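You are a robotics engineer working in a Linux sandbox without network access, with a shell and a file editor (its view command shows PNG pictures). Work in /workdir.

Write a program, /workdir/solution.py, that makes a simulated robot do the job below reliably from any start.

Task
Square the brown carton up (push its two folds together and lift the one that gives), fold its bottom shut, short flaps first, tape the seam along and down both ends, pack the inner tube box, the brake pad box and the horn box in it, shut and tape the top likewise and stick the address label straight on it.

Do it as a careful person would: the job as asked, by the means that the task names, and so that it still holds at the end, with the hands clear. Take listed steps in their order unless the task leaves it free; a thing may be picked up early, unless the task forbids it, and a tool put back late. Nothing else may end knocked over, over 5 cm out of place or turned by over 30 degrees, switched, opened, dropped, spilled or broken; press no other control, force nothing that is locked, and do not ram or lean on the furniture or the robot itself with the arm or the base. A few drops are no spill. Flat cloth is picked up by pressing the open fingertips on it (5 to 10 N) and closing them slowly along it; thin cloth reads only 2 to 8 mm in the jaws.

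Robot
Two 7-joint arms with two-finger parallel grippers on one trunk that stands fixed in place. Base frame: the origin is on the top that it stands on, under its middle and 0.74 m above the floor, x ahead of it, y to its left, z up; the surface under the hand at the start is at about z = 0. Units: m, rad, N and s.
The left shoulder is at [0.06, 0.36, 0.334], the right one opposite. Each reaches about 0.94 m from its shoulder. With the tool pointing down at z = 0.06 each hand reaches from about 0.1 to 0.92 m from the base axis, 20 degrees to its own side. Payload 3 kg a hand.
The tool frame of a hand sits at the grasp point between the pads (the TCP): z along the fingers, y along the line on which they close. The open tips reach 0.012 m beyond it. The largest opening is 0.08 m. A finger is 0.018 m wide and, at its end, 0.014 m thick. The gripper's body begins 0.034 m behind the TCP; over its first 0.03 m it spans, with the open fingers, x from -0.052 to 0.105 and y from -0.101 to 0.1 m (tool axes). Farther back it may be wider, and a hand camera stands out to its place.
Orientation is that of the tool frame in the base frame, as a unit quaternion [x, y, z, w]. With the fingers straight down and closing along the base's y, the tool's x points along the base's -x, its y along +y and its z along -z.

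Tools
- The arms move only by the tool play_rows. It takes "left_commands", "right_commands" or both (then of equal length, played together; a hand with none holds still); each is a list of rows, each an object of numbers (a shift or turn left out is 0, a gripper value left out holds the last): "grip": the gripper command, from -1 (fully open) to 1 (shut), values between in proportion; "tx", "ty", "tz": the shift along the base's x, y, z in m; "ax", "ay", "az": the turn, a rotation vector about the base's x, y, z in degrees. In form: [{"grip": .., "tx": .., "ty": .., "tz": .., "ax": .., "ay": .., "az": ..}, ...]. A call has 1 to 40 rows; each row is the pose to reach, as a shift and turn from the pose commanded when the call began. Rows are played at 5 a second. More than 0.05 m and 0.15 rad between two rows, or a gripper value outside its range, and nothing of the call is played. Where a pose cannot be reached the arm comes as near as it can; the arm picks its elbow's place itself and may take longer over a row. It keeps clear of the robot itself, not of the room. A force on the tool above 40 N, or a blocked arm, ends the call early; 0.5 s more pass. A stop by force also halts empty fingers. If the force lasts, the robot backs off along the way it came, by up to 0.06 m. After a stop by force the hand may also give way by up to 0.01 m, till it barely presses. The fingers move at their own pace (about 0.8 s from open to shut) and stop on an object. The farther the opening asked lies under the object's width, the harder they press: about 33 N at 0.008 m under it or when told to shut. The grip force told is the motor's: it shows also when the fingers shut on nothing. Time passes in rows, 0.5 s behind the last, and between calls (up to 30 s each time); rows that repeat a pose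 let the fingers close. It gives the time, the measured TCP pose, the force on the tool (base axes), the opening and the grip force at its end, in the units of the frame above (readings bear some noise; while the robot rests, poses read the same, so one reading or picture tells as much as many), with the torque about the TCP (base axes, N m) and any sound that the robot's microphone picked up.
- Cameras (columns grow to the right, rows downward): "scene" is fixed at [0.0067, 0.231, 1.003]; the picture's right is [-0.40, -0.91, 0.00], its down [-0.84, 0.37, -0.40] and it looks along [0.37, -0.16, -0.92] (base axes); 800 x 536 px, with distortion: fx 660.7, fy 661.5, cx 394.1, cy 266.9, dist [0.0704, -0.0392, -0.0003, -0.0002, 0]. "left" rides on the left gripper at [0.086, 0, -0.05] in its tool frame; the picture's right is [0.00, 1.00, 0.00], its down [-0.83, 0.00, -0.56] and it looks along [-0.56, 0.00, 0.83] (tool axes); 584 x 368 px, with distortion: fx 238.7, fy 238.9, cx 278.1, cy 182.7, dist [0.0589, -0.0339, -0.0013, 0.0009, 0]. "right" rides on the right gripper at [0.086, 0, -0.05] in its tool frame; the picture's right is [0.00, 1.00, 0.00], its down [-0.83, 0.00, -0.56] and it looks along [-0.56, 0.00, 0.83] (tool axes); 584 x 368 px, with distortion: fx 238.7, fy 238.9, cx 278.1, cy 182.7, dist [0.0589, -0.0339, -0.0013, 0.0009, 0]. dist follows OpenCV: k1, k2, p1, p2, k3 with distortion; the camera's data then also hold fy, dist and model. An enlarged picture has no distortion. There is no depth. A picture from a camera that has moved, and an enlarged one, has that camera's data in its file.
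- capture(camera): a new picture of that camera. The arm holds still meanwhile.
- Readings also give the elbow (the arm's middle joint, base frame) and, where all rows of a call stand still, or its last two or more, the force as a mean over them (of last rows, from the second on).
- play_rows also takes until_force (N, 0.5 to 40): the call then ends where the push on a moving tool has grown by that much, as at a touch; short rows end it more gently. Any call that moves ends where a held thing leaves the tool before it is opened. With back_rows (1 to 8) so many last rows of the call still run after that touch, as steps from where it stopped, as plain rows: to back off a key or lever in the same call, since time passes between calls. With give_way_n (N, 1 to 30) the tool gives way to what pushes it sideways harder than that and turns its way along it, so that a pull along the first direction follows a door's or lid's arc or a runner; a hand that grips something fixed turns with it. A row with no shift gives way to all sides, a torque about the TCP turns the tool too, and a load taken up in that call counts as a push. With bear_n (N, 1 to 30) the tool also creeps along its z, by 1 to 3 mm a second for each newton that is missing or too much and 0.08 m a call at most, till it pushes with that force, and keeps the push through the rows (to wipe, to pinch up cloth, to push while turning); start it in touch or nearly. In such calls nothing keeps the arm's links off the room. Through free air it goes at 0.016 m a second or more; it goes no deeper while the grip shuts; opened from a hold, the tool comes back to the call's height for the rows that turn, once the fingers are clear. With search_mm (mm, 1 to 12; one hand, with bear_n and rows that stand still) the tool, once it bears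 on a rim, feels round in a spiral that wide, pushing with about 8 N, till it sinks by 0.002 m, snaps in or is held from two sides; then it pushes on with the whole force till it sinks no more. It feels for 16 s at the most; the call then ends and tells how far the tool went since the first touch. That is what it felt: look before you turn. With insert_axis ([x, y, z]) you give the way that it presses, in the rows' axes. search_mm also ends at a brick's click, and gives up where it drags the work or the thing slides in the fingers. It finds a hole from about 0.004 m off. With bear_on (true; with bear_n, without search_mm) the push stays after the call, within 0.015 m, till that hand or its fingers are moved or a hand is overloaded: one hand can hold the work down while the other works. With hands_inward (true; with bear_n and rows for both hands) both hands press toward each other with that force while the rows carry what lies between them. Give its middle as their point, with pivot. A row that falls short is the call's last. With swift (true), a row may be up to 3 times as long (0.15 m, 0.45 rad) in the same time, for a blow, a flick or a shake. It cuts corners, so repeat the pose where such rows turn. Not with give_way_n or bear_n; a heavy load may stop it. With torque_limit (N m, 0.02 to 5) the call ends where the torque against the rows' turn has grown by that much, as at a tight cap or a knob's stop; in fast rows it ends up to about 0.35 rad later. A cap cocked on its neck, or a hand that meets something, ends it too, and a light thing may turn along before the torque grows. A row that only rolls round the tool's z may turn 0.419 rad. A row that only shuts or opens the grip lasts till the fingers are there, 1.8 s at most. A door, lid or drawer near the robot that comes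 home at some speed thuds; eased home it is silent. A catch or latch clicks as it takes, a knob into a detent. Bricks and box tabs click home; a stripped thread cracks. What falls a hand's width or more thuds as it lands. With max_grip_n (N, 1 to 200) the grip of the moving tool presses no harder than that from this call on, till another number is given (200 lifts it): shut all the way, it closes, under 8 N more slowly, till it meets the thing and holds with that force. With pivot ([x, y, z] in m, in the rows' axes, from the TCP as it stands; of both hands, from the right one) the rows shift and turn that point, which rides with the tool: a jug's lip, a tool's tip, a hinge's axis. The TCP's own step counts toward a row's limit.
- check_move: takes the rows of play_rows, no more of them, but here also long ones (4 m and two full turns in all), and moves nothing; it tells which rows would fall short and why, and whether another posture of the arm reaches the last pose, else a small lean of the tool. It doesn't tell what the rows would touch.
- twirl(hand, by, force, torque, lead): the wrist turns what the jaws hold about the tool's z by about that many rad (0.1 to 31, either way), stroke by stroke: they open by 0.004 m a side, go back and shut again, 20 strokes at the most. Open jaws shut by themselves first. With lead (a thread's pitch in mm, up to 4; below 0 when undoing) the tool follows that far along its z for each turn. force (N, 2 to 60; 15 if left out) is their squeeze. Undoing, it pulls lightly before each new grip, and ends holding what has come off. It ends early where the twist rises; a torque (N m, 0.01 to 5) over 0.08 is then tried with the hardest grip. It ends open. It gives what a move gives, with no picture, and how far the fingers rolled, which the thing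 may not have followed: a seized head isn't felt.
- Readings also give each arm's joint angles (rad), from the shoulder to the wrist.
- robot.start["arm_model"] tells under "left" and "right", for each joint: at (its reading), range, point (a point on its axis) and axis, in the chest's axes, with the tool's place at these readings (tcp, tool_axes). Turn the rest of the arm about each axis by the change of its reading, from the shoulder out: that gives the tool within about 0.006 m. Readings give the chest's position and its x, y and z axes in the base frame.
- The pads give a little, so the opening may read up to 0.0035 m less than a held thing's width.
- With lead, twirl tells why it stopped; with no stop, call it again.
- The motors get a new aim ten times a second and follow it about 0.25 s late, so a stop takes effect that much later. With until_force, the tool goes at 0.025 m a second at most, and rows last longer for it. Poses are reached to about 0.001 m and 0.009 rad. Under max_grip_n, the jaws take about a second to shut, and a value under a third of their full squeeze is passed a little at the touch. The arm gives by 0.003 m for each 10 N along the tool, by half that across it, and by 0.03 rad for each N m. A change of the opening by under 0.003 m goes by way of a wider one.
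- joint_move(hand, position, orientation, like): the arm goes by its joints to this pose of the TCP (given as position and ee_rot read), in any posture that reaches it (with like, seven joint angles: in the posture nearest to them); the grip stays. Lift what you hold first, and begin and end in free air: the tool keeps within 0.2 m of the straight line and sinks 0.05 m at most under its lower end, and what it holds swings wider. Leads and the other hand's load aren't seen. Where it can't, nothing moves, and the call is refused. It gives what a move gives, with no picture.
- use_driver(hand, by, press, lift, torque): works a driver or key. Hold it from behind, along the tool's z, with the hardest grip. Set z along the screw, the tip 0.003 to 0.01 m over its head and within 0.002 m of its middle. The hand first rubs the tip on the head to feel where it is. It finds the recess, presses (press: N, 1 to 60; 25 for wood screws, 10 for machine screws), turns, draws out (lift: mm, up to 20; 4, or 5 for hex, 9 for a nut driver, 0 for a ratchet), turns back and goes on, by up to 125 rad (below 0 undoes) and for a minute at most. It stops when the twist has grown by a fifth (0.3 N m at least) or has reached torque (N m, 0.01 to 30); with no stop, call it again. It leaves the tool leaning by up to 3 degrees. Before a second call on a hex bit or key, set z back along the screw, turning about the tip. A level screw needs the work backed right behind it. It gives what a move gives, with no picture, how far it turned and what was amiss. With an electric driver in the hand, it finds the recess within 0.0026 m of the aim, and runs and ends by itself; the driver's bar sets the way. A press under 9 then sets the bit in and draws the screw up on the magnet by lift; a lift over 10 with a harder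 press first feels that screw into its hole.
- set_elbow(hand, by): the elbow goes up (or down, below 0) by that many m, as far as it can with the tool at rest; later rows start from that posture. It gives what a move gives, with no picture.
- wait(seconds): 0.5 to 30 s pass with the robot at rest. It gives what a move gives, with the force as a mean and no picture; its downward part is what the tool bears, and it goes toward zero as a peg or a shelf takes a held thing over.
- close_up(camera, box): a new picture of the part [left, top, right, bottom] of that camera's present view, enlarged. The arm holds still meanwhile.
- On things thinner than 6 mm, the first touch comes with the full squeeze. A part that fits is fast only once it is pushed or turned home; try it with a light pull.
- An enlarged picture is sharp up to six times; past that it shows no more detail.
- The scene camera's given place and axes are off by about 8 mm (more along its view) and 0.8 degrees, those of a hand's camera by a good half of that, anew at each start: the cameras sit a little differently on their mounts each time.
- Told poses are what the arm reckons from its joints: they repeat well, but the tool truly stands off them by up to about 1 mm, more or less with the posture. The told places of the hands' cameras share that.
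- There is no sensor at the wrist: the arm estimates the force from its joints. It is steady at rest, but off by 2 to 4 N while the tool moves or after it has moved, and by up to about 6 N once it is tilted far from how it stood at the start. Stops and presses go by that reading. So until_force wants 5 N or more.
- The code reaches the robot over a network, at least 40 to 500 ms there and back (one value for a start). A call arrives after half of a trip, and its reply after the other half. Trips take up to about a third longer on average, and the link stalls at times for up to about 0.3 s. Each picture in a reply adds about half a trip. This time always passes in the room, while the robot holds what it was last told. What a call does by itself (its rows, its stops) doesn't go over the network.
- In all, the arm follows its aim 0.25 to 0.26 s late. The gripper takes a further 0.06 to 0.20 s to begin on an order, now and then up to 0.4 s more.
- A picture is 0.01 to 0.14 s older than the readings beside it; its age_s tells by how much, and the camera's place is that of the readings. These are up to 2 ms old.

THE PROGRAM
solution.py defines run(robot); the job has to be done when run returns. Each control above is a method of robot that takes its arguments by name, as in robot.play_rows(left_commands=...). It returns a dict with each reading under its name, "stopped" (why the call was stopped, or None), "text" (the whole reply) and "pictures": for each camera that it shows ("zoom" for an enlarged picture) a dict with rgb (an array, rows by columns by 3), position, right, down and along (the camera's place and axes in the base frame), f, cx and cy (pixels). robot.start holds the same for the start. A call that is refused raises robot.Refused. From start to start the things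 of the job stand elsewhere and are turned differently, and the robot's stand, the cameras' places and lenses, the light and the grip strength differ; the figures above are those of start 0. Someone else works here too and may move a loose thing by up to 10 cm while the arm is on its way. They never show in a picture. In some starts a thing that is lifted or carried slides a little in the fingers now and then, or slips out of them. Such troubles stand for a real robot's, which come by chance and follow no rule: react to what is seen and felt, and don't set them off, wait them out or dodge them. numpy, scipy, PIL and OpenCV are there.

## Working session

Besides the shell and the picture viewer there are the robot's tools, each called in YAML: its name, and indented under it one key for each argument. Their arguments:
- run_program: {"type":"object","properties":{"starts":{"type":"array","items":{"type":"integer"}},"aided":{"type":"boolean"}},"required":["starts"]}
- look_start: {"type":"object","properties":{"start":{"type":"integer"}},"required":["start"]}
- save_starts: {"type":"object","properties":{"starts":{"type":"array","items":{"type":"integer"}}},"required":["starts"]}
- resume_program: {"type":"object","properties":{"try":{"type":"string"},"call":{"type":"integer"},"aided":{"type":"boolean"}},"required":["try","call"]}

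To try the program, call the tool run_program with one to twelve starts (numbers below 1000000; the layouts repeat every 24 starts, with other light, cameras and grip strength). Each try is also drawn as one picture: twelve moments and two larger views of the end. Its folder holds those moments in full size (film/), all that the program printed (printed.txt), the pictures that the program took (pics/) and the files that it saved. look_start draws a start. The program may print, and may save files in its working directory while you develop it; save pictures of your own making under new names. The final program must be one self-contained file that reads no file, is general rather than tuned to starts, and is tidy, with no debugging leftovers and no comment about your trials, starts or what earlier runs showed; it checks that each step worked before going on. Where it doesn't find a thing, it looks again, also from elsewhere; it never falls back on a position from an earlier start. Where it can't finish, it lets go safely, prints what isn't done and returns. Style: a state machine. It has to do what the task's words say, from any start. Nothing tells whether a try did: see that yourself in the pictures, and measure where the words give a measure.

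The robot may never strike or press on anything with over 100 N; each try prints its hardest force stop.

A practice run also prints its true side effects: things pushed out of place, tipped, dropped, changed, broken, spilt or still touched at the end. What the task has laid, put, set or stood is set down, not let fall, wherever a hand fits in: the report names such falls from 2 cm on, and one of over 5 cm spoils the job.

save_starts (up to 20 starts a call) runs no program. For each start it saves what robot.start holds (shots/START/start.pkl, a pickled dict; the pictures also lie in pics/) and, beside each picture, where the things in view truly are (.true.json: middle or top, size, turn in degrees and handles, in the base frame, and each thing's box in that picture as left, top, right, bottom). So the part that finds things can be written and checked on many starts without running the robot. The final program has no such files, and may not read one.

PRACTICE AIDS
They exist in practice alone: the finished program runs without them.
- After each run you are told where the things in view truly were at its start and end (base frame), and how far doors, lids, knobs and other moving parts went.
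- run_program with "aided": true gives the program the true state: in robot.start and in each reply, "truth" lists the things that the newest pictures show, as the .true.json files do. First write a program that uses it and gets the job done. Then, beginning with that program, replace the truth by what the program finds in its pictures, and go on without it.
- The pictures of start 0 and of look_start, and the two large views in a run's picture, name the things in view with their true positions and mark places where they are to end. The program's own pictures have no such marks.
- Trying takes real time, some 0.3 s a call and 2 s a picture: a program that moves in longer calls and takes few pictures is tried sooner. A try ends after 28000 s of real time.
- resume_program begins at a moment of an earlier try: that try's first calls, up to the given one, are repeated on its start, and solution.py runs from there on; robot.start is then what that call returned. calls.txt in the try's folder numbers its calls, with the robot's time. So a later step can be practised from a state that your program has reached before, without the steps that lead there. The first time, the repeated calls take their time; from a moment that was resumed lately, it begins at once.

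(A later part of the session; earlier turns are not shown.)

```bash
cd /workdir && cat src/plans.py; cat tmp/h1.py; cat tmp/vf.py
```

```text
def leaning(tip, out, tilt, camera=1):
    """Shut fingers that lean toward out, their inner edge at tip; the camera is on the outer side or (-1) the inner."""
    R = lean(out, tilt, camera * out)
    return Pose(tip - R @ vec(-0.009 * camera, 0, 0.012), R, SHUT)


def touch(point, normal, R, grip=SHUT):
    """Fingers with axes R that touch a face, the middle of their tips over point."""
    return Pose(point + normal * (np.abs(normal @ R) @ (0.009, 0.014, 0)) - 0.012 * R[:, 2], R, grip)


def raised(pose, height):
    return pose.moved(height * Z, pose.grip)


def drag_plans(start, goal, points, grip, leans=(0, 20)):
    """Fingertips press on one of these points of a thing and slide it; a lean below 0 lowers the camera."""
    stages, plans = [Pose(start.p, start.R).toward(Pose(goal.p, goal.R), t) for t in (0, 0.5, 1)], []
    for point, tilt, way in itertools.product(points, leans, range(0, 360, 45)):
        press = touch(point, Z, lean(heading(way), tilt, -heading(way)), grip)
        poses = [press.on(stage.p, stage.R) for stage in stages]
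        plans += [{hand: [raised(poses[0], 0.07), raised(poses[0], 0.012)] + poses + [raised(poses[-1], 0.07)]}
                  for hand in HANDS]
    return plans


def square_plan(carton, shift, across):
    """The fingers push the folds together and the right one lifts its fold, on to where the carton will stay square."""
    along = carton.along
    fold = carton.p * (1, 1, 0) - (0.115 + 0.08 * math.cos(rad(carton.corner))) * along + across * carton.across

    def stage(corner, press, over=0.0):
        c, s = math.cos(rad(corner)), math.sin(rad(corner))
        foot = fold + shift * (1 - max(c, 0)) * along
        height = np.interp(corner, (12, 20, 40, 50, 60, 70), (0.0035, 0.005, 0.0053, 0.0075, 0.01, 0.016))
        wall = max(0, height - 0.006) * c / s - CARD * s * (corner > 45)
        return (leaning(foot + (press + wall) * along + height * Z, -along, np.interp(corner, (40, 75), (8, 32))),
                leaning(foot + (0.23 + 0.16 * c - press) * along + (0.003 + over + 0.16 * s) * Z, along, 8, -1))

    start = max(FLAT, carton.corner)
    rising = [stage(start, -0.01)] + [stage(a, np.interp(a, (12, 35), (0.007, 0.002)))
                                      for a in (start, 6, 12, 20, 30, 40, 50, 60, 70, 80, 90, 96) if a >= start]
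    left, right = map(list, zip(*rising))
    left += [left[-1].moved(-0.01 * along), left[-1].moved(0.14 * (Z - along))]
    right += [stage(100, 0, -0.001)[1]] * 2 + [stage(a, 0, (a - 110) * 1e-4)[1] for a in (110, 120, 128, 133.5)]
    right += [stage(a, -0.003, 0.008)[1] for a in (125, 110, 95, 80)]
    return {"left": [raised(left[0], 0.1), raised(left[0], 0.02)] + left,
            "right": [raised(right[0], 0.1), raised(right[0], 0.02)] + right + [right[-1].moved(0.04 * (along + Z))]}


def square_plans(carton):
    """Each with its cost and with how far the carton goes to the right meanwhile."""
    return [(cost, shift, square_plan(carton, shift, x - carton.p[0])) for shift in (0, 0.06, 0.12)
            for x, cost in ((0.365, 0), (0.35, 0.03), (0.336, 0.12)) if abs(x - carton.p[0]) < 0.038]


def overfolded(carton, shift):
    return Carton(carton.p + (shift - 0.08 * math.cos(rad(carton.corner)) - 0.056) * carton.along, carton.R, 134)


def clamp_plan(stages, turned, point, up, tilt):
    """Both hands clamp the end walls and take the carton through stages, themselves turning as the stages in turned."""
    start, goal, plan = stages[0], stages[-1], {}
    point = point + X * point[2] / math.tan(rad(start.corner))
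    for hand, out in zip(HANDS, (-X, X)):
        R = tool(-out * math.sin(rad(tilt)) - up * math.cos(rad(tilt)), out)
        poses = [Pose(stage.at(*point + (HALF[0] - 0.003) * out) - like.R @ R @ vec(-0.009, 0, 0.012), like.R @ R, SHUT)
                 for stage, like in zip(stages, turned)]
        first, last = poses[0].moved(start.R @ out * 0.02, SHUT), poses[-1].moved(goal.R @ out * 0.015, SHUT)
        plan[hand] = [raised(first, 0.06), first] + poses + [last, raised(last, 0.06)]
    return plan


def shift_plans(start, goal, awkward=False):
    """The hands lean far enough to stay clear of upright flaps, or else meet no more than the short ones.

    From an awkward place they may take hold in more ways, and need not be square to the walls.
    """
    stages = start.between(goal, 3)
    holds = itertools.product((42, 30), (0.05, 0.025, 0, -0.03), (30, 50, 10, -15)) if awkward \
        else ((42, 0.05, 30), (42, 0.05, 50), (42, 0.03, 10), (30, 0.02, 10))
    return [clamp_plan(stages, turned, np.round(start.R[2] + start.R[0]) * (0, 0.022, across),
                       start.R.T @ turn(-start.along, rad(away)) @ Z, tilt)
            for tilt, across, away in holds for turned in (stages, stages[2:] * 3)[:1 + awkward]]


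def turn_plans(start, goal, leans):
    """A quarter turn: the hands turn only a part of the way, and the carton rolls through the rest between them."""
    back = -unit(goal.R @ start.R[2] * (1, 1, 0))
    landing = [goal.rolled(back, angle) for angle in (25, 17, 8, 0)]
    air = [start] + start.between(landing[0], 5, 0.015)
    return [clamp_plan(air + landing, air + landing[:1] * 4, np.round(start.R[2] + goal.R[2]) * (0, height, 0.05),
                       start.R.T @ turn(-start.along, rad(away)) @ Z, tilt)
            for away in leans for tilt in (20, 25, 18) for height in (0.025, 0.015)]


def tip_plans(start, goal):
    """One hand takes the upper long flap of the lying carton between its fingers and tips the carton upright."""
    point = vec(0, HINGE["long"][1] + FLAP - 0.018, HINGE["long"][0])
    rolling = [start.rolled(-start.R[:, 1], angle) for angle in np.linspace(0, 45, 5)]
    plans = []
    for hand, camera in itertools.product(HANDS[::-1], (1, -1)):
        R = tool(-Y, camera * X)
        first = Pose(start.at(*point), rolling[-1].R @ R, gap(0.06))
        near = first.moved(0.04 * start.R[:, 1], first.grip)
        poses = [raised(near, 0.05), near, first]
        poses += [Pose(stage.at(*point), first.R, gap(0.01 + 0.036 * math.sin(rad(45 - 11.25 * k))))
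                  for k, stage in enumerate(rolling)]
        poses += [Pose(stage.at(*point), stage.R @ R, SHUT) for stage in rolling[-1].between(goal, 5, 0.001)]
        plans.append({hand: poses + [poses[-1].moved(0, gap(0.03)), poses[-1].moved(0.07 * Z, gap(0.03))]})
    return plans


def on_flap(hinge, out, angle, reach, R, face=1):
    """Fingers on a flap's outer face (or -1, its inner one), reach from the hinge, with the flap folded in by angle."""
    c, s = math.cos(rad(angle)), math.sin(rad(angle))
    normal, way = face * (out * c + Z * s), Z * c - out * s
    if normal @ R[:, 2] > 0:
        side = face * unit(np.cross(R[:, 2], np.cross(Z, out)))
        return touch(hinge + FLAP * way + (FLAP - reach) * R[:, 2] + CARD / 2 * side, side, R)
    return touch(hinge + reach * way + CARD / 2 * normal, normal, R)


def spread_plans(carton, kind, till):
    """Both hands bend a pair of flaps outward."""
    u, v = carton.along, carton.across
    if kind == "short":
        ways = [[(out, lean(unit(tilt * out + away * v), math.hypot(tilt, away), out), 0) for out in (-u, u)]
                for tilt, away in ((15, 0), (15, 10), (10, 20))]
    else:
        ways = [[(-v, lean(-v, tilt, -v), along * u), (v, lean(v, 25, v), along * u)][::order]
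                for order, along, tilt in itertools.product((1, -1), (0, 0.025, -0.025), (12, 5))]
    first, plans = max(carton.pair(kind).max(), 0) + 10, []
    for way in ways:
        arcs = [[on_flap(carton.hinge(kind, out) + shift, out, a, 0.06, R, -1)
                 for a in (first, 0, -20, -40, -60, -80, -95, -till)] for out, R, shift in way]
        plans.append({hand: [raised(arc[0], 0.06)] + arc + [arc[-3], arc[-4], raised(arc[-5], 0.05)]
                      for hand, arc in zip(HANDS, arcs)})
    return plans


def short_plans(carton, till):
    """Both hands fold the short flaps in, and on past level so that they stay down."""
    first = min(carton.pair("short").min(), 0) - 6
    angles = [first] + [a for a in (-45, -30, -15, 0, 20, 40, 60, 75, 90, 105, 115) if a > first + 5] + [till]
    plans = []
    for ends in itertools.product(((15, 0), (0, 15), (10, 25)), ((15, 0), (15, 6), (10, 10))):
        plan = {}
        for hand, out in zip(HANDS, (-carton.along, carton.along)):
            arc = []
            for a in angles:
                tilt, away = (np.interp(a, (-60, 0), pair) for pair in zip(*ends))
                R = tool(-Z - math.tan(rad(tilt)) * out - math.tan(rad(away)) * carton.across, out)
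                reach = np.interp(a, (-20, 20, 90), (0.06, 0.054, 0.036))
                arc.append(on_flap(carton.hinge("short", out), out, a, reach, R))
            entry = arc[0].moved(0.01 * out, SHUT)
            plan[hand] = [raised(entry, 0.07), entry] + arc + [arc[-4], raised(arc[-4], 0.13)]
        plans.append(plan)
    return plans


def long_arc(carton, out, along, back, tilts, camera):
    """The way of fingers that close a long flap, leaning more and more toward back."""
    hinge = carton.hinge("long", out) + along * carton.along
    arc = [on_flap(hinge, out, a, np.interp(a, (0, 60), (0.066, 0.054)),
                   lean(back, np.interp(a, (-20, 70), tilts), camera * back))
           for a in (-80, -45, -25, 0, 20, 40, 60, 75, 88)]
    arc[0] = arc[0].moved(0.008 * out + 0.012 * Z, SHUT)
    return [raised(arc[0], 0.06)] + arc


def far_plans(carton):
    """The right hand closes the far long flap; the left one holds the short flaps down, unless a long one does."""
    v = carton.across
    press = Pose(carton.top(0, -0.055, -0.005), lean(-v, 10, -v), OPEN)
    left = [raised(press, height) for height in (0.1, 0, 0, 0, 0, 0, 0, 0.01, 0.01, 0.02, 0.02, 0.11)]
    plans = []
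    for tilt, aside, along in itertools.product((10, -4), (25, 50), (-0.06, -0.04)):
        far = long_arc(carton, v, along, turn(Z, rad(aside)) @ v, (tilt, 50), 1)
        plans.append({"left": left} if carton.pair("long").max() < 20 else {})
        plans[-1]["right"] = far[:1] + far[:-1] + [raised(far[-1], -0.012)] * 2
    return plans


# The left arm's posture as it holds the long flaps shut.
HOLDING = vec(-0.77, -0.15, 2.05, 2.39, -0.59, 0.92, -0.92)


def near_plans(carton):
    """The left hand closes the near long flap and then holds both, a finger on each."""
    v = carton.across
    plans = []
    for (aside, along), tilts in itertools.product(((30, 0.055), (40, 0.064), (50, 0.055), (50, 0.07)),
                                                   ((-15, 35), (-15, 25), (-4, 25))):
        near = long_arc(carton, -v, along, turn(Z, rad(aside)) @ -v, tilts, -1)
        plans.append({"left": near + [near[-1].moved(d, OPEN) for d in (0, 0.033 * v, 0.033 * v - 0.0075 * Z)]})
    return plans


# The hand on the gun's handle, and balls (x, y, radius) that cover the gun, in the gun's frame.
GRIP = Pose((-0.176, 0.0335, 0.002), lean(X, 12, -X))
GUN_BALLS = [(0, 0, 0.03), (-0.04, 0.025, 0.035), (-0.103, 0.06, 0.06), (-0.22, 0.0335, 0.022), (-0.25, 0.0335, 0.022),
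             (-0.28, 0.0335, 0.022)]
# The roller's way, in legs: along the seam, over the carton's top, and the handle's angle to the way of travel.
# On the walls it goes on ever deeper, by the share given last, as far as weak jaws give way.
TAPING = {"come": [(-0.161, 0.06, 88), (-0.151, -0.047, 79)],
          "stick": [(-0.125, -0.047, 79)],
          "climb": [(-0.123, -0.042, 79), (-0.123, -0.008, 79, 0.7)],
          "round": [(-0.133, 0.002, 81), (-0.127, 0.018, 86), (-0.107, 0.018, 92)],
          "press": [(-0.107, 0.007, 92)],
          "start": [(-0.08, 0.007, 92)],
          "cross": [(-0.04, 0.007, 88), (0, 0.007, 80), (0.04, 0.007, 68), (0.08, 0.007, 55), (0.105, 0.007, 44)],
          "descend": [(0.119, 0.008, 38), (0.13, 0.008, 31), (0.137, 0.002, 23), (0.137, -0.012, 18),
                      (0.126, -0.012, 18, 0.3), (0.126, -0.044, 18, 0.6)],
          "cut": [(0.127, -0.044, 48, 0.6), (0.13, -0.044, 56, 0.5)],
          "cut again": [(0.127, -0.044, 62, 0.6)],
          "leave": [(0.16, -0.044, 56), (0.18, 0.03, 56)]}


def gun_load(grip=GRIP):
    return [(*grip.R.T @ (vec(x, y, 0) - grip.p), radius) for x, y, radius in GUN_BALLS]


def gun_pose(carton, grip, give, along, over, angle, share=0):
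    handle = carton.along * math.cos(rad(angle)) + Z * math.sin(rad(angle))
    R = np.column_stack([-handle, np.cross(handle, carton.across), carton.across])
    deeper = -np.sign(along) * carton.along + max(0, 1.5 - angle / 40) * Z
    return grip.on(carton.top(along, 0, over) + share * give * deeper, R)


def tape_legs(carton, grip=GRIP, give=0.0):
    return {leg: [gun_pose(carton, grip, give, *stage) for stage in stages] for leg, stages in TAPING.items()}


def tape_path(carton, grip=GRIP):
    return sum(tape_legs(carton, grip).values(), [])


def gun_path(gun, grip=GRIP):
    """From over the gun, down onto its handle, and up with it."""
    grasp = grip.on(gun.p, gun.R)
    return [grasp.moved(-0.07 * grasp.R[:, 2], OPEN), grasp.moved(0, OPEN), grasp.moved(0.03 * Z),
            grasp.moved(0.1 * Z + 0.04 * X), grasp.moved(0.16 * Z + 0.05 * X)]


def gun_down_plans(hand, places, grip=GRIP):
    return [{hand: [pose.moved(0) for pose in gun_path(place, grip)[::-1]]} for place in places]


def fallen_gun_plans(gun):
    """Either hand takes the handle of a gun that lies awkwardly, from the side that is up."""
    up = np.round(gun.R[2] * (0, 1, 1))
    grips = [Pose(vec(x, 0.0335, 0) + 0.002 * up, tool(math.tan(rad(tilt)) * X - up, camera * X))
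             for x in (-0.202, -0.222) for tilt in (10, -15, 30) for camera in (-1, 1)]
    return [{hand: gun_path(gun, grip)} for grip in grips for hand in HANDS[::-1]]


def tipped(gun, place):
    """The ways to let go of such a gun at a place so that it settles a quarter turn nearer to lying on its plate."""
    rolled, heights = {0: (0, (0,)), 180: (-100, (25, 40))}.get(gun.rolled, (gun.rolled / 2, (0, 10, 20)))
    return [Gun(place.middle, place.yaw, rolled, raised) for raised in heights]


# How each box goes in: along and across the seam, its roll, the hand's pitch, and the height of its middle.
PACKING = {"inner tube box": (-0.06, 0.007, -25, 18, 0.047), "brake pad box": (0.005, 0.005, 2, 15, 0.032),
           "horn box": (0.058, -0.009, 17, 6, 0.045)}
BOX_LOAD = [(x, 0, 0.022, 0.036) for x in (-0.025, 0.025)]


def box_grasp(thing, yaw, pitch, roll=0):
    """The hand on a box, turned by yaw from its length, leaning by pitch with the camera up and by roll to the side."""
    x = turn(Z, rad(yaw)) @ thing.R[:, 0]
    R = turn(x, rad(roll)) @ lean(-x, pitch, x)
    lowest = np.abs(R[2]) @ (0.009, 0.054, 0.012)
    return Pose((*thing.p[:2], max(2 * thing.p[2] - 0.003 - 0.0005 * abs(roll), lowest)), R, OPEN)


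def lifted(hand, grasp):
    """Up from a grasp, and a little away from the arm's base where that is near."""
    out = (grasp.p - SHOULDER[hand]) * (1, 1, 0)
    away = unit(out) * np.clip(0.3 - np.linalg.norm(out), 0, 0.05)
    return [raised(grasp, 0.05), grasp.moved(0.1 * Z + away, grasp.grip)]


def pick_plans(thing, grasps, hands=HANDS):
    """Plans to pick a box up, from both ends, for each grasp (yaw, pitch, roll)."""
    poses = [box_grasp(thing, yaw + end, pitch, roll) for yaw, pitch, roll in grasps for end in (0, 180)]
    return [{hand: lifted(hand, pose)[::-1] + [pose]} for pose in poses for hand in hands]


def any_grasps(thing):
    """The grasps by which a box can be carried, the squarest first."""
    grasps = list(itertools.product((0, 20, -20), (0, 20, -20, 40, -40), (0, 12, -12)))
    if thing.block().size[0] < 0.072:
        grasps += [(90, pitch, 0) for pitch in (0, 20, -20, 40, -40)]
    return sorted(grasps, key=lambda g: min(abs(g[0]), 30) + abs(g[1]) / 3 + 2 * abs(g[2]))


def pack_plans(carton, name, box, hand):
    along, across, roll, pitch, height = PACKING[name]
    rolled = turn(-carton.across, rad(roll))
    plans = []
    for x in (carton.across, -carton.across):
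        middle = carton.p * (1, 1, 0) + along * carton.along + across * x + (height + box.p[2] - BOXES[name].p[2]) * Z
        pose = Pose(middle + rolled @ Z * (box.p[2] - 0.003), rolled @ lean(-x, pitch, x))
        plans.append({hand: [raised(pose, 0.17), raised(pose, 0.05), pose]})
    return plans


def scoop_plans(label, hand, face):
    """The lower finger lifts the label's free end into line with the fingers, and they close on it.

    face is 1 if the label's printed face is to be toward the tool's y, else -1.
    """
    way, plans = label.R[:, 1], []
    end = label.at(0, -0.057, 0)
    for slope in map(rad, (60, 55, 65, 70)):
        down, over = way * math.cos(slope) - Z * math.sin(slope), way * math.sin(slope) + Z * math.cos(slope)
        R = tool(down, face * np.cross(over, down))
        stages = [(end - 0.012 * way - 0.004 * Z, 0.06), (end - 0.003 * way - 0.004 * Z, 0.06)]
        stages += [(end + 0.038 * (way * (1 - math.cos(a)) + Z * math.sin(a)), width)
                   for a, width in zip(np.linspace(0, slope, 5), (0.06, 0.06, 0.05, 0.02, 0))]
        poses = [Pose(point + 0.002 * down + width / 2 * over, R, gap(width)) for point, width in stages]
        plans.append({hand: [raised(poses[0], 0.05)] + poses + [raised(poses[-1], 0.03), raised(poses[-1], 0.11)]})
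    return plans


def lay_plans(carton, hand, face):
    """The hand lays the label down from its far end on, and lets go once the other one presses that end."""
    u, slope, plans = carton.along * np.sign(SHOULDER[hand][1]), rad(55), []
    down, over = u * math.cos(slope) - Z * math.sin(slope), u * math.sin(slope) + Z * math.cos(slope)
    for across, tilt, side in itertools.product((0.04, -0.04), (20, 35), (1, -1)):
        end = carton.top(0, across) + 0.065 * u
        tips = [end - 0.1 * down + height * Z for height in (0.06, 0.02, 0)]
        tips += [end - (0.1 - bent + bent * math.sin(slope) / slope) * u + bent * (1 - math.cos(slope)) / slope * Z
                 for bent in (0.1, 0.045)]
        laying = [Pose(tip - 0.012 * down, tool(down, face * np.cross(over, down))) for tip in tips]
        laying += [laying[-1]] * 2 + [laying[-1].moved(d, gap(0.02)) for d in (
            0.01 * over, 0.01 * over - 0.015 * u, 0.01 * over - 0.04 * u + 0.01 * Z, 0.06 * Z - 0.05 * u)]
        press = touch(end - 0.02 * u, Z, lean(u, tilt, side * u))
        away = press.moved(0.09 * Z + 0.05 * u, SHUT)
        ways = {hand: laying, other(hand): [away] * 5 + [raised(press, 0.02)] + [raised(press, -0.003)] * 5 + [away]}
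        plans.append({h: ways[h] for h in HANDS})
    return plans


def press_plans(label):
    """Two fingertips press the label down, from one end to the other."""
    plans = []
    for hand, tilt, camera in itertools.product(HANDS[::-1], (0, 15), (1, -1)):
        way = label.R[:, 1] * np.sign(label.R[1, 1] * SHOULDER[hand][1])
        presses = [touch(label.p + along * way, Z, lean(way, tilt, camera * way), gap(0.034))
                   for along in np.linspace(0.046, -0.046, 5) * -np.sign(way[1])]
        plans.append({hand: [raised(presses[0], 0.06)] + [raised(press, height) for press in presses
                                                          for height in (0.008, -0.003, -0.003, 0.008)]
                      + [raised(presses[-1], 0.06)]})
    return plans
from vf import *
R=Run('071_start138')
for state,name,g,o,views,T in R.each('carton'):
    if state=='stand_up':
        f=judge(views,g); print(len(views),f.match,f.flaps[f.end])
        for a in range(-45,91,15):
            c=f.varied(np.eye(8)[7]*(a-f.flaps[f.end][3])); print(a,[round(float(cover([v],c))) for v in views],round(fit(views,[c])[0].match,3),fit(views,[c])[0].flaps[1])
        s=settle_flaps(views,f); print(s.match,s.flaps[1])
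        from PIL import Image
        ims=[]
        for v in views:
            im=v.rgb.copy(); a,b,t,n=outline(v,s); c=s.corners(); px=v.project(c[a]+t*(c[b]-c[a]))[0]
            for p in px: cv2.circle(im,(int(p[0]),int(p[1])),1,(0,255,0),-1)
            ims.append(np.vstack([im,np.uint8(255*v.colour('brown'))[...,None].repeat(3,2)]))
        Image.fromarray(np.hstack(ims)).save('m.png')
# offline replay of recorded finds
import sys; sys.path.insert(0,'/workdir'); sys.path.insert(0,'/workdir/tmp')
import camlib, pickle, glob, os
for f in ('core','kin','nav','eye','things','look','plans','job','dev'): exec(compile(open('/workdir/src/%s.py'%f).read(),f,'exec'))
np.set_printoptions(precision=0,suppress=True,linewidth=200)
exec('def draw'+open('/workdir/tmp/vt.py').read().split('def draw')[1])
class Run:
    def __init__(s,d):
        d=glob.glob('/workdir/runs/%s*'%d)[0]; s.meta,s.finds,cams=pickle.load(open(d+'/views.pkl','rb')); s.cams=thaw(cams)
        s.files=[f for f in sorted(glob.glob(d+'/pics/*.png'),key=lambda f:int(os.path.basename(f).split('_')[0])) if '/000_' not in f and 'scene' not in f]
        s.files=s.files[len(s.files)-len(s.meta):]
    def view(s,i):
        h,x,r=s.meta[i]; pic=camlib.load(s.files[i]); v=View(pic,s.cams[h],x,r); v.rgb=pic['rgb']; return v
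    def each(s,name=None):
        for state,n,g,o,i,j,T,c in s.finds:
            if name in (None,n): yield state,n,thaw(g),[thaw(k) for k in o],[s.view(k) for k in range(i,j)],{k:t for k,t in T.items() if t.get('n',0)>=c-8}
```

```bash
cd /workdir && rm -rf src_1120 && cp -r src src_1120 && cat src/core.py src/nav.py && cat tmp/ed.py
```

```text
import collections
import contextlib
import copy
import itertools
import math

import cv2
import numpy as np
from scipy.ndimage import map_coordinates
from scipy.spatial.transform import Rotation as Rot

X, Y, Z = np.eye(3)
HANDS = ("left", "right")
OPEN, SHUT = -1.0, 1.0
rad = math.radians


def vec(*a):
    return np.array(a, float)


def unit(v):
    v = np.asarray(v, float)
    return v / np.linalg.norm(v)


def turn(axis, angle):
    return Rot.from_rotvec(unit(axis) * angle).as_matrix()


def rotvec(R):
    return Rot.from_matrix(R).as_rotvec()


def tool(z, x):
    """Tool axes with the fingers along z and the camera's side toward x."""
    z = unit(z)
    x = unit(np.asarray(x, float) - z * np.dot(x, z))
    return np.column_stack([x, np.cross(z, x), z])


def lean(side, tilt, x):
    """Axes of a tool that points down and leans by tilt degrees toward side."""
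    return tool(-Z * math.cos(rad(tilt)) - side * math.sin(rad(tilt)), x)


def heading(degrees):
    return vec(math.cos(rad(degrees)), math.sin(rad(degrees)), 0)


def lattice(xs, ys, z):
    """Level points, a row for each y."""
    return np.stack(np.meshgrid(xs, ys, z), -1)[:, :, 0]


def gap(width):
    """The gripper command for this opening."""
    return float(np.clip(1 - width / 0.04, -1, 1))


class Pose:
    def __init__(self, p, R, grip=None):
        self.p, self.R, self.grip = np.array(p, float), np.array(R, float), grip

    def moved(self, d, grip=None):
        return Pose(self.p + d, self.R, grip)

    def on(self, p, R):
        """This pose, given in the frame (p, R), in the base frame."""
        return Pose(p + R @ self.p, R @ self.R, self.grip)

    def toward(self, other, t):
        R = Rot.from_rotvec(rotvec(other.R @ self.R.T) * t).as_matrix() @ self.R
        return Pose(self.p + (other.p - self.p) * t, R, other.grip)


CAM_AT = vec(0.086, 0, -0.05)
CAM_AXES = Rot.from_matrix(np.array([[0, 1, 0], [-0.827, 0, -0.5622], [-0.5622, 0, 0.827]]).T).as_matrix()


def view_pose(target, side, tilt, distance, high=0):
    """The tool pose from which the hand's camera sees target, high degrees above the picture's middle.

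    The camera stands off the vertical through target by tilt degrees toward side.
    """
    along, right = lean(side, tilt + high, side)[:, 2], np.cross(side, Z)
    R = np.column_stack([right, np.cross(along, right), along]) @ CAM_AXES.T
    return Pose(target - distance * lean(side, tilt, side)[:, 2] - R @ CAM_AT, R)


class Arms:
    """Both arms, commanded by poses in the base frame."""

    def __init__(self, robot):
        self.robot = robot
        self.reply = robot.start
        self.heard = ""
        self.aim = {h: self.pose(h) for h in HANDS}

    def pose(self, hand):
        return Pose(self.reply[hand + "_position"], Rot.from_quat(self.reply[hand + "_ee_rot"]).as_matrix())

    def force(self, hand):
        return np.array(self.reply[hand + "_wrist_force"])

    def width(self, hand):
        return self.reply[hand + "_width"]

    def joints(self, hand):
        return np.array(self.reply[hand + "_joint angles"])

    def sync(self, *hands):
        for h in hands or HANDS:
            self.aim[h] = self.pose(h)

    def rows(self, hand, poses):
        start, out = self.aim[hand], []
        for q in poses:
            row = dict(zip(("tx", "ty", "tz"), map(float, q.p - start.p)))
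            row.update(zip(("ax", "ay", "az"), map(float, np.degrees(rotvec(q.R @ start.R.T)))))
            if q.grip is not None:
                row["grip"] = float(q.grip)
            out.append(row)
        return out

    def play(self, paths, **options):
        """Play one pose a row; gives why it stopped, or None."""
        count = len(next(iter(paths.values())))
        for i in range(0, count, 40):
            args = {h + "_commands": self.rows(h, p[i:i + 40]) for h, p in paths.items()}
            self.reply = self.robot.play_rows(**args, **options)
            self.heard += str(self.reply.get("heard", ""))
            if self.reply["stopped"]:
                self.sync()
                return self.reply["stopped"]
            short = [key for key in self.reply if "out of reach" in key]
            if short:
                self.sync(*paths)
                return short[0]
            for h, p in paths.items():
                self.aim[h] = p[i:i + 40][-1]
        return None

    def move(self, step=0.04, spin=0.13, hold=0, left=None, right=None, **options):
        """Go through waypoints on straight lines, both hands in step."""
        ways = {h: w if isinstance(w, list) else [w] for h, w in (("left", left), ("right", right)) if w is not None}
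        paths = dense({h: [self.aim[h]] + w for h, w in ways.items()}, step, spin)
        paths = {h: p[1:] + p[-1:] * hold for h, p in paths.items()}
        return self.play(paths, **options)

    def grip(self, hand, value, **options):
        return self.play({hand: [self.aim[hand].moved(0, value)]}, **options)

    def wait(self, seconds):
        self.reply = self.robot.wait(seconds=seconds)

    def swing(self, hand, pose, like=None):
        args = dict(hand=hand, position=pose.p.tolist(), orientation=Rot.from_matrix(pose.R).as_quat().tolist())
        if like is not None:
            args["like"] = [float(a) for a in like]
        self.reply = self.robot.joint_move(**args)
        self.aim[hand] = self.pose(hand) if self.reply["stopped"] else Pose(pose.p, pose.R)
        return self.reply["stopped"]


class Trouble(Exception):
    """A step did not work."""


def other(hand):
    return HANDS[hand == "left"]


def swept(hand, track, load=()):
    centres, radii, _ = balls(hand, track, load)
    return centres.reshape(-1, 3), np.tile(radii, len(track))


def nearest(postures, chains):
    return np.linalg.norm(postures[:, None] - np.array([chain[-1] for chain in chains]), axis=-1).argmin(1)


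def alike(one, two):
    """Whether two plans take the same hands the same way."""
    return one.keys() == two.keys() and all(stride(a, b, 0.008, 0.07) < 1 for h in one for a, b in zip(one[h], two[h]))


def elbow_up(q):
    """Whether the elbow is as high as the robot wants it at the end of a swing: over the tool, where it can be."""
    chain = links(q)
    return chain[3][0][..., 2] > np.minimum(chain[-1][0][..., 2] + 0.03, 0.3)


class Mover(Arms):
    """Arms that know the room: they choose postures and swing between them without touching anything."""

    def __init__(self, robot):
        super().__init__(robot)
        self.blocks = {}
        self.load = {h: [] for h in HANDS}
        self.busy = set()
        self.latest, self.shunned = {}, []
        self.random = np.random.default_rng(0)

    def others(self, hand):
        h = other(hand)
        return balls(h, self.joints(h), self.load[h] + FINGER_BALLS)[:2]

    def free_room(self, hand, q):
        """The room (..., kinds) that postures leave in free air, fingers and load included.

        The last kind keeps the hand above the things, where its way's ends allow that.
        """
        load = self.load[hand] + FINGER_BALLS
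        c, r, k = balls(hand, q, load)
        room = clearances(hand, q, self.blocks, self.others(hand), load, free=True)
        room["joints"], room["self"] = room["joints"] + 0.02, room["self"] + 0.01
        low = c[..., 2] - r
        return np.stack([*room.values(), low[..., k > 0].min(-1), 0.1 * low[..., k > 4].min(-1)], -1)

    def fit(self, hand, path, blocks, others, until, later):
        """Some unlike ways (steps, n, 7) for an arm to follow a tool path, and the room that each leaves."""
        q = postures(hand, path[0], 0.06)
        q = q[least(clearances(hand, q, blocks, others, self.load[hand])) > -0.02] if len(q) else q
        if not len(q):
            return None, np.full(1, -1.0)
        track = follow(hand, q, path)
        room = clearances(hand, track, blocks, others, self.load[hand])
        if others is not None:
            room["other arm"][until:] = 1
        if later:
            room["later"] = np.tile(clearances(hand, track[-1], {}, later)["other arm"], (len(path), 1))
        strides = np.array([max(0.2, stride(a, b)) for a, b in zip(path[:1] + path, path)])
        room["pace"] = 0.08 * (0.75 - np.abs(np.diff(track, axis=0, prepend=track[:1])).max(-1) / strides[:, None])
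        room = least(room).min(0)
        keep = []
        for i in np.argsort(-room):
            if len(keep) < 12 and all(np.abs(q[i] - q[k]).max() > 0.12 for k in keep):
                keep.append(i)
        return track[:, keep], room[keep]

    def choose(self, options, touching=(), instead=None, enough=0.025, tries=12, shared=None, later=None,
               idle=PARKED):
        """The best of several plans, each a tool path for one hand or both; earlier plans win a tie.

        Gives the room that it leaves, the plan and the postures along it. The fingers may touch the
        things named in touching, and instead replaces blocks (None: leaves one out). A busy arm stays
        where it is, with shared for only so many waypoints; an idle one is taken to be in the posture idle.
        later gives, for a hand, the balls of the other arm's next work, which it has to end clear of.
        """
        blocks = {name: block for name, block in {**self.blocks, **(instead or {})}.items() if block is not None}
        ranked = [(min([3 * min(hand_room(w, blocks, touching).values()) for w in dense(plan).values()]
                       + [1.5 * hands_apart(plan)]), plan) for plan in options]
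        ranked.sort(key=lambda entry: -min(entry[0], enough))
        best = (-1.0, None, None)
        for limit, plan in ranked[:tries]:
            if min(limit, enough) <= best[0]:
                break
            tracks, room, cost = {}, np.full((1, 1), limit), 0
            for hand, path in dense(plan).items():
                others = None if other(hand) in plan else self.others(hand) if other(hand) in self.busy \
                    else balls(other(hand), idle, FINGER_BALLS)[:2]
                until = len(dense({hand: plan[hand][:shared]})[hand])
                tracks[hand], margin = self.fit(hand, path, blocks, others, until, (later or {}).get(hand))
                shape = (-1, 1) if hand == "left" else (1, -1)
                room = np.minimum(room, margin.reshape(shape))
                if room.max() <= best[0]:
                    break
                cost = cost + np.linalg.norm(tracks[hand][0] - self.joints(hand), axis=1).reshape(shape)
            else:
                if len(plan) > 1:
                    apart = arms_apart(tracks["left"][:, :, None], tracks["right"][:, None], self.load)
                    room = np.minimum(room, apart.min(0))
                pick = np.unravel_index((np.minimum(room, enough) + 0.2 * room - 0.0008 * cost).argmax(), room.shape)
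                if room[pick] > best[0]:
                    best = (min(room[pick], enough), plan, {h: t[:, pick[HANDS.index(h)]] for h, t in tracks.items()})
        return best

    def line_free(self, hand, a, b, need):
        """Whether straight joint paths from a to b (both (..., 7)) leave the room needed."""
        t = np.linspace(0, 1, 25).reshape((-1,) + (1,) * max(np.ndim(a), np.ndim(b)))
        q = a + (b - a) * t
        tcp = links(q)[-1][0]
        stray = np.linalg.norm(tcp - tcp[0] - (tcp[-1] - tcp[0]) * t, axis=-1).max(0) > 0.19
        sinks = tcp[..., 2].min(0) < np.minimum(tcp[0, ..., 2], tcp[-1, ..., 2]) - 0.045
        return ~stray & ~sinks & (self.free_room(hand, q) >= need).all((0, -1))

    def route(self, hand, goal, wish):
        """Postures to swing through, the goal last: two trees of straight legs grow till they meet."""
        start = self.joints(hand)
        need = np.minimum(wish, self.free_room(hand, np.array([start, goal])).min(0) - 0.003)
        if self.line_free(hand, start, goal, need):
            return [goal]
        trees = [[[start]], [[goal]]]
        for i in range(120):
            grown, facing = trees[i % 2], trees[1 - i % 2]
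            need = np.minimum(need, max(0.013, wish + 0.005 - i / 3000))
            aims = start + (goal - start) * self.random.uniform(0, 1, (400, 1))
            aims += self.random.normal(0, 0.5 + min(i / 80, 0.8), (400, 7))
            aims = np.clip(aims, JOINT_LO + 0.1, JOINT_HI - 0.1)
            stems = [grown[k] for k in nearest(aims, grown)]
            roots = np.array([chain[-1] for chain in stems])
            tips = roots + (aims - roots) * self.random.uniform(0.1, 0.7, (400, 1))
            free = (self.free_room(hand, np.array([tips, (roots + tips) / 2])) > need + 0.003).all((0, -1))
            good = np.flatnonzero(free & elbow_up(tips))[:30]
            good = good[self.line_free(hand, roots[good], tips[good], need)]
            new = [stems[k] + [tips[k]] for k in good]
            if not new:
                continue
            grown += new
            mates = [facing[k] for k in nearest(tips[good], facing)]
            met = self.line_free(hand, tips[good], np.array([chain[-1] for chain in mates]), need)
            found = [self.shorten(hand, (new[k] + mates[k][::-1])[::-1 if i % 2 else 1], need)
                     for k in np.flatnonzero(met)[:5]]
            if found:
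                return min(found, key=lambda c: np.linalg.norm(np.diff(c, axis=0), axis=1).sum() + len(c))[1:]
        return None

    def shorten(self, hand, chain, need):
        out, i = [chain[0]], 0
        while i < len(chain) - 1:
            free = self.line_free(hand, chain[i], np.array(chain[i + 1:]), need)
            i += 1 + max(np.flatnonzero(free), default=0)
            out.append(chain[i])
        return out

    def stands(self, hand, q):
        """Whether the arm is in this posture; the robot may take another one for the same pose."""
        return np.linalg.norm(balls(hand, q)[0] - balls(hand, self.joints(hand))[0], axis=1).max() < 0.035

    def sweep(self, hand, pose, goal):
        """One straight swing of the joints, in halves where the robot refuses the whole; gives whether it got there."""
        try:
            self.check(self.swing(hand, pose, goal))
            return self.stands(hand, goal)
        except self.robot.Refused:
            if np.abs(goal - self.joints(hand)).max() < 0.5:
                raise
            half = (goal + self.joints(hand)) / 2
            return self.sweep(hand, forward(hand, half), half) and self.sweep(hand, pose, goal)

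    def travel(self, hand, pose, goal):
        """Swing through free air to a pose, in the posture goal."""
        if np.abs(goal - self.joints(hand)).max() < 0.25 and np.linalg.norm(pose.p - self.aim[hand].p) < 0.03:
            return self.go(**{hand: pose.moved(0)})
        for wish in (0.028, 0.04, 0.05, 0.025):
            chain = self.route(hand, goal, wish)
            try:
                if chain:
                    all(self.sweep(hand, pose if q is chain[-1] else forward(hand, q), q) for q in chain)
                    if stride(self.aim[hand], pose) < 0.01:
                        return
                    continue
            except self.robot.Refused:
                self.sync(hand)
            if other(hand) not in self.busy and not self.parked(other(hand)):
                self.busy.add(hand)
                try:
                    self.park(other(hand))
                finally:
                    self.busy.discard(hand)
            else:
                self.move(**{hand: self.aim[hand].moved(0.03 * Z)})
        raise Trouble("the %s arm finds no way" % hand)

    def check(self, stop):
        if stop:
            raise Trouble(stop)

    def go(self, **how):
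        """A move that has to reach its end."""
        self.check(self.move(**how))

    def parked(self, hand):
        return np.abs(self.joints(hand) - PARKED).max() < 0.2

    def park(self, hand):
        if not self.parked(hand):
            self.travel(hand, forward(hand, PARKED), PARKED)

    def enter(self, plan, tracks):
        """Bring the hands to the start of a plan, the one first that has more room there."""
        room = {h: ball_gap(*balls(h, t[::3], self.load[h])[:2], *self.others(h)) for h, t in tracks.items()}
        order = sorted(plan, key=lambda h: -room[h][0])
        first = order[0]
        if other(first) not in self.busy and (room[first][0] if len(plan) > 1 else room[first].min()) < 0.05:
            self.park(other(first))
        self.travel(first, plan[first][0], tracks[first][0])
        if len(plan) > 1:
            self.busy.add(first)
            try:
                self.travel(order[1], plan[order[1]][0], tracks[order[1]][0])
            finally:
                self.busy.discard(first)
        if any(path[0].grip is not None for path in plan.values()):
            self.play({h: [self.aim[h].moved(0, path[0].grip)] for h, path in plan.items()})

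    def playable(self, plan, count=None):
        """Whether the robot itself expects to get through a plan's first waypoints from where it stands."""
        count = count or max(map(len, plan.values()))
        rows = {h + "_commands": self.rows(h, (path + path[-1:] * count)[:count]) for h, path in plan.items()}
        return not any("fall short" in key for key in self.robot.check_move(**rows))

    def approach(self, options, need=0.0, **limits):
        """Go to the start of the best plan, in postures that can follow it; gives that plan.

        A plan that has failed more than once is taken only if there is no other.
        """
        fresh = [option for option in options if not any(alike(option, plan) for plan in self.shunned)]
        if len(fresh) < len(options) and self.choose(fresh, **limits)[0] > 0.004:
            options = fresh
        for _ in range(4):
            room, plan, tracks = self.choose(options, **limits)
            if room < need:
                break
            self.enter(plan, tracks)
            sure = room > 0.014 and all(self.stands(h, track[0]) for h, track in tracks.items())
            if sure or self.playable(plan, limits.get("shared")):
                self.latest = plan
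                return plan
            options = [option for option in options if option is not plan]
        raise Trouble("it is out of reach")
def sub(f,a,b):
    s=open('/workdir/src/'+f).read(); assert s.count(a)==1,(f,a,s.count(a)); open('/workdir/src/'+f,'w').write(s.replace(a,b))
def cut(f,a,b,new=''):
    s=open('/workdir/src/'+f).read(); assert s.count(a)==1,(f,a,s.count(a)); i=s.index(a); j=s.index(b,i+len(a)); open('/workdir/src/'+f,'w').write(s[:i]+new+s[j:])
```

```bash
cd /workdir/tmp && python3 h1.py; ls ../runs | tail -40
```

```text
2 0.890625 [-1.  1.  1.  2.]
-45 [728, 766] 0.525 [ -1.   1.   1. -44.]
-30 [924, 926] 0.529 [ -1.   1.   1. -35.]
-15 [1157, 1147] 0.581 [-1.  2.  1. -5.]
0 [1408, 1373] 0.891 [-1.  1.  1.  2.]
15 [1420, 1381] 0.902 [-1.  1.  1. 11.]
30 [1420, 1382] 0.894 [-1.  1.  1. 29.]
45 [1425, 1383] 0.877 [-1.  1.  1. 43.]
60 [1425, 1383] 0.874 [-1.  1.  1. 59.]
75 [1425, 1383] 0.867 [-1.  1.  1. 75.]
90 [1425, 1383] 0.873 [-1.  1.  1. 90.]
0.8772563176895307 [-1.  1.  1. 43.]
067_start7
067_start8
067_start9
068_start0
068_start1
068_start10
068_start12
068_start13
068_start15
068_start16
068_start18
068_start3
068_start5
068_start7
068_start9
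069_start120
069_start121
069_start122
069_start123
069_start124
069_start125
069_start126
069_start127
069_start128
069_start129
069_start130
069_start131
070_start128
071_start128
071_start132
071_start133
071_start134
071_start135
071_start136
071_start137
071_start138
071_start139
071_start140
071_start141
071_start142
```

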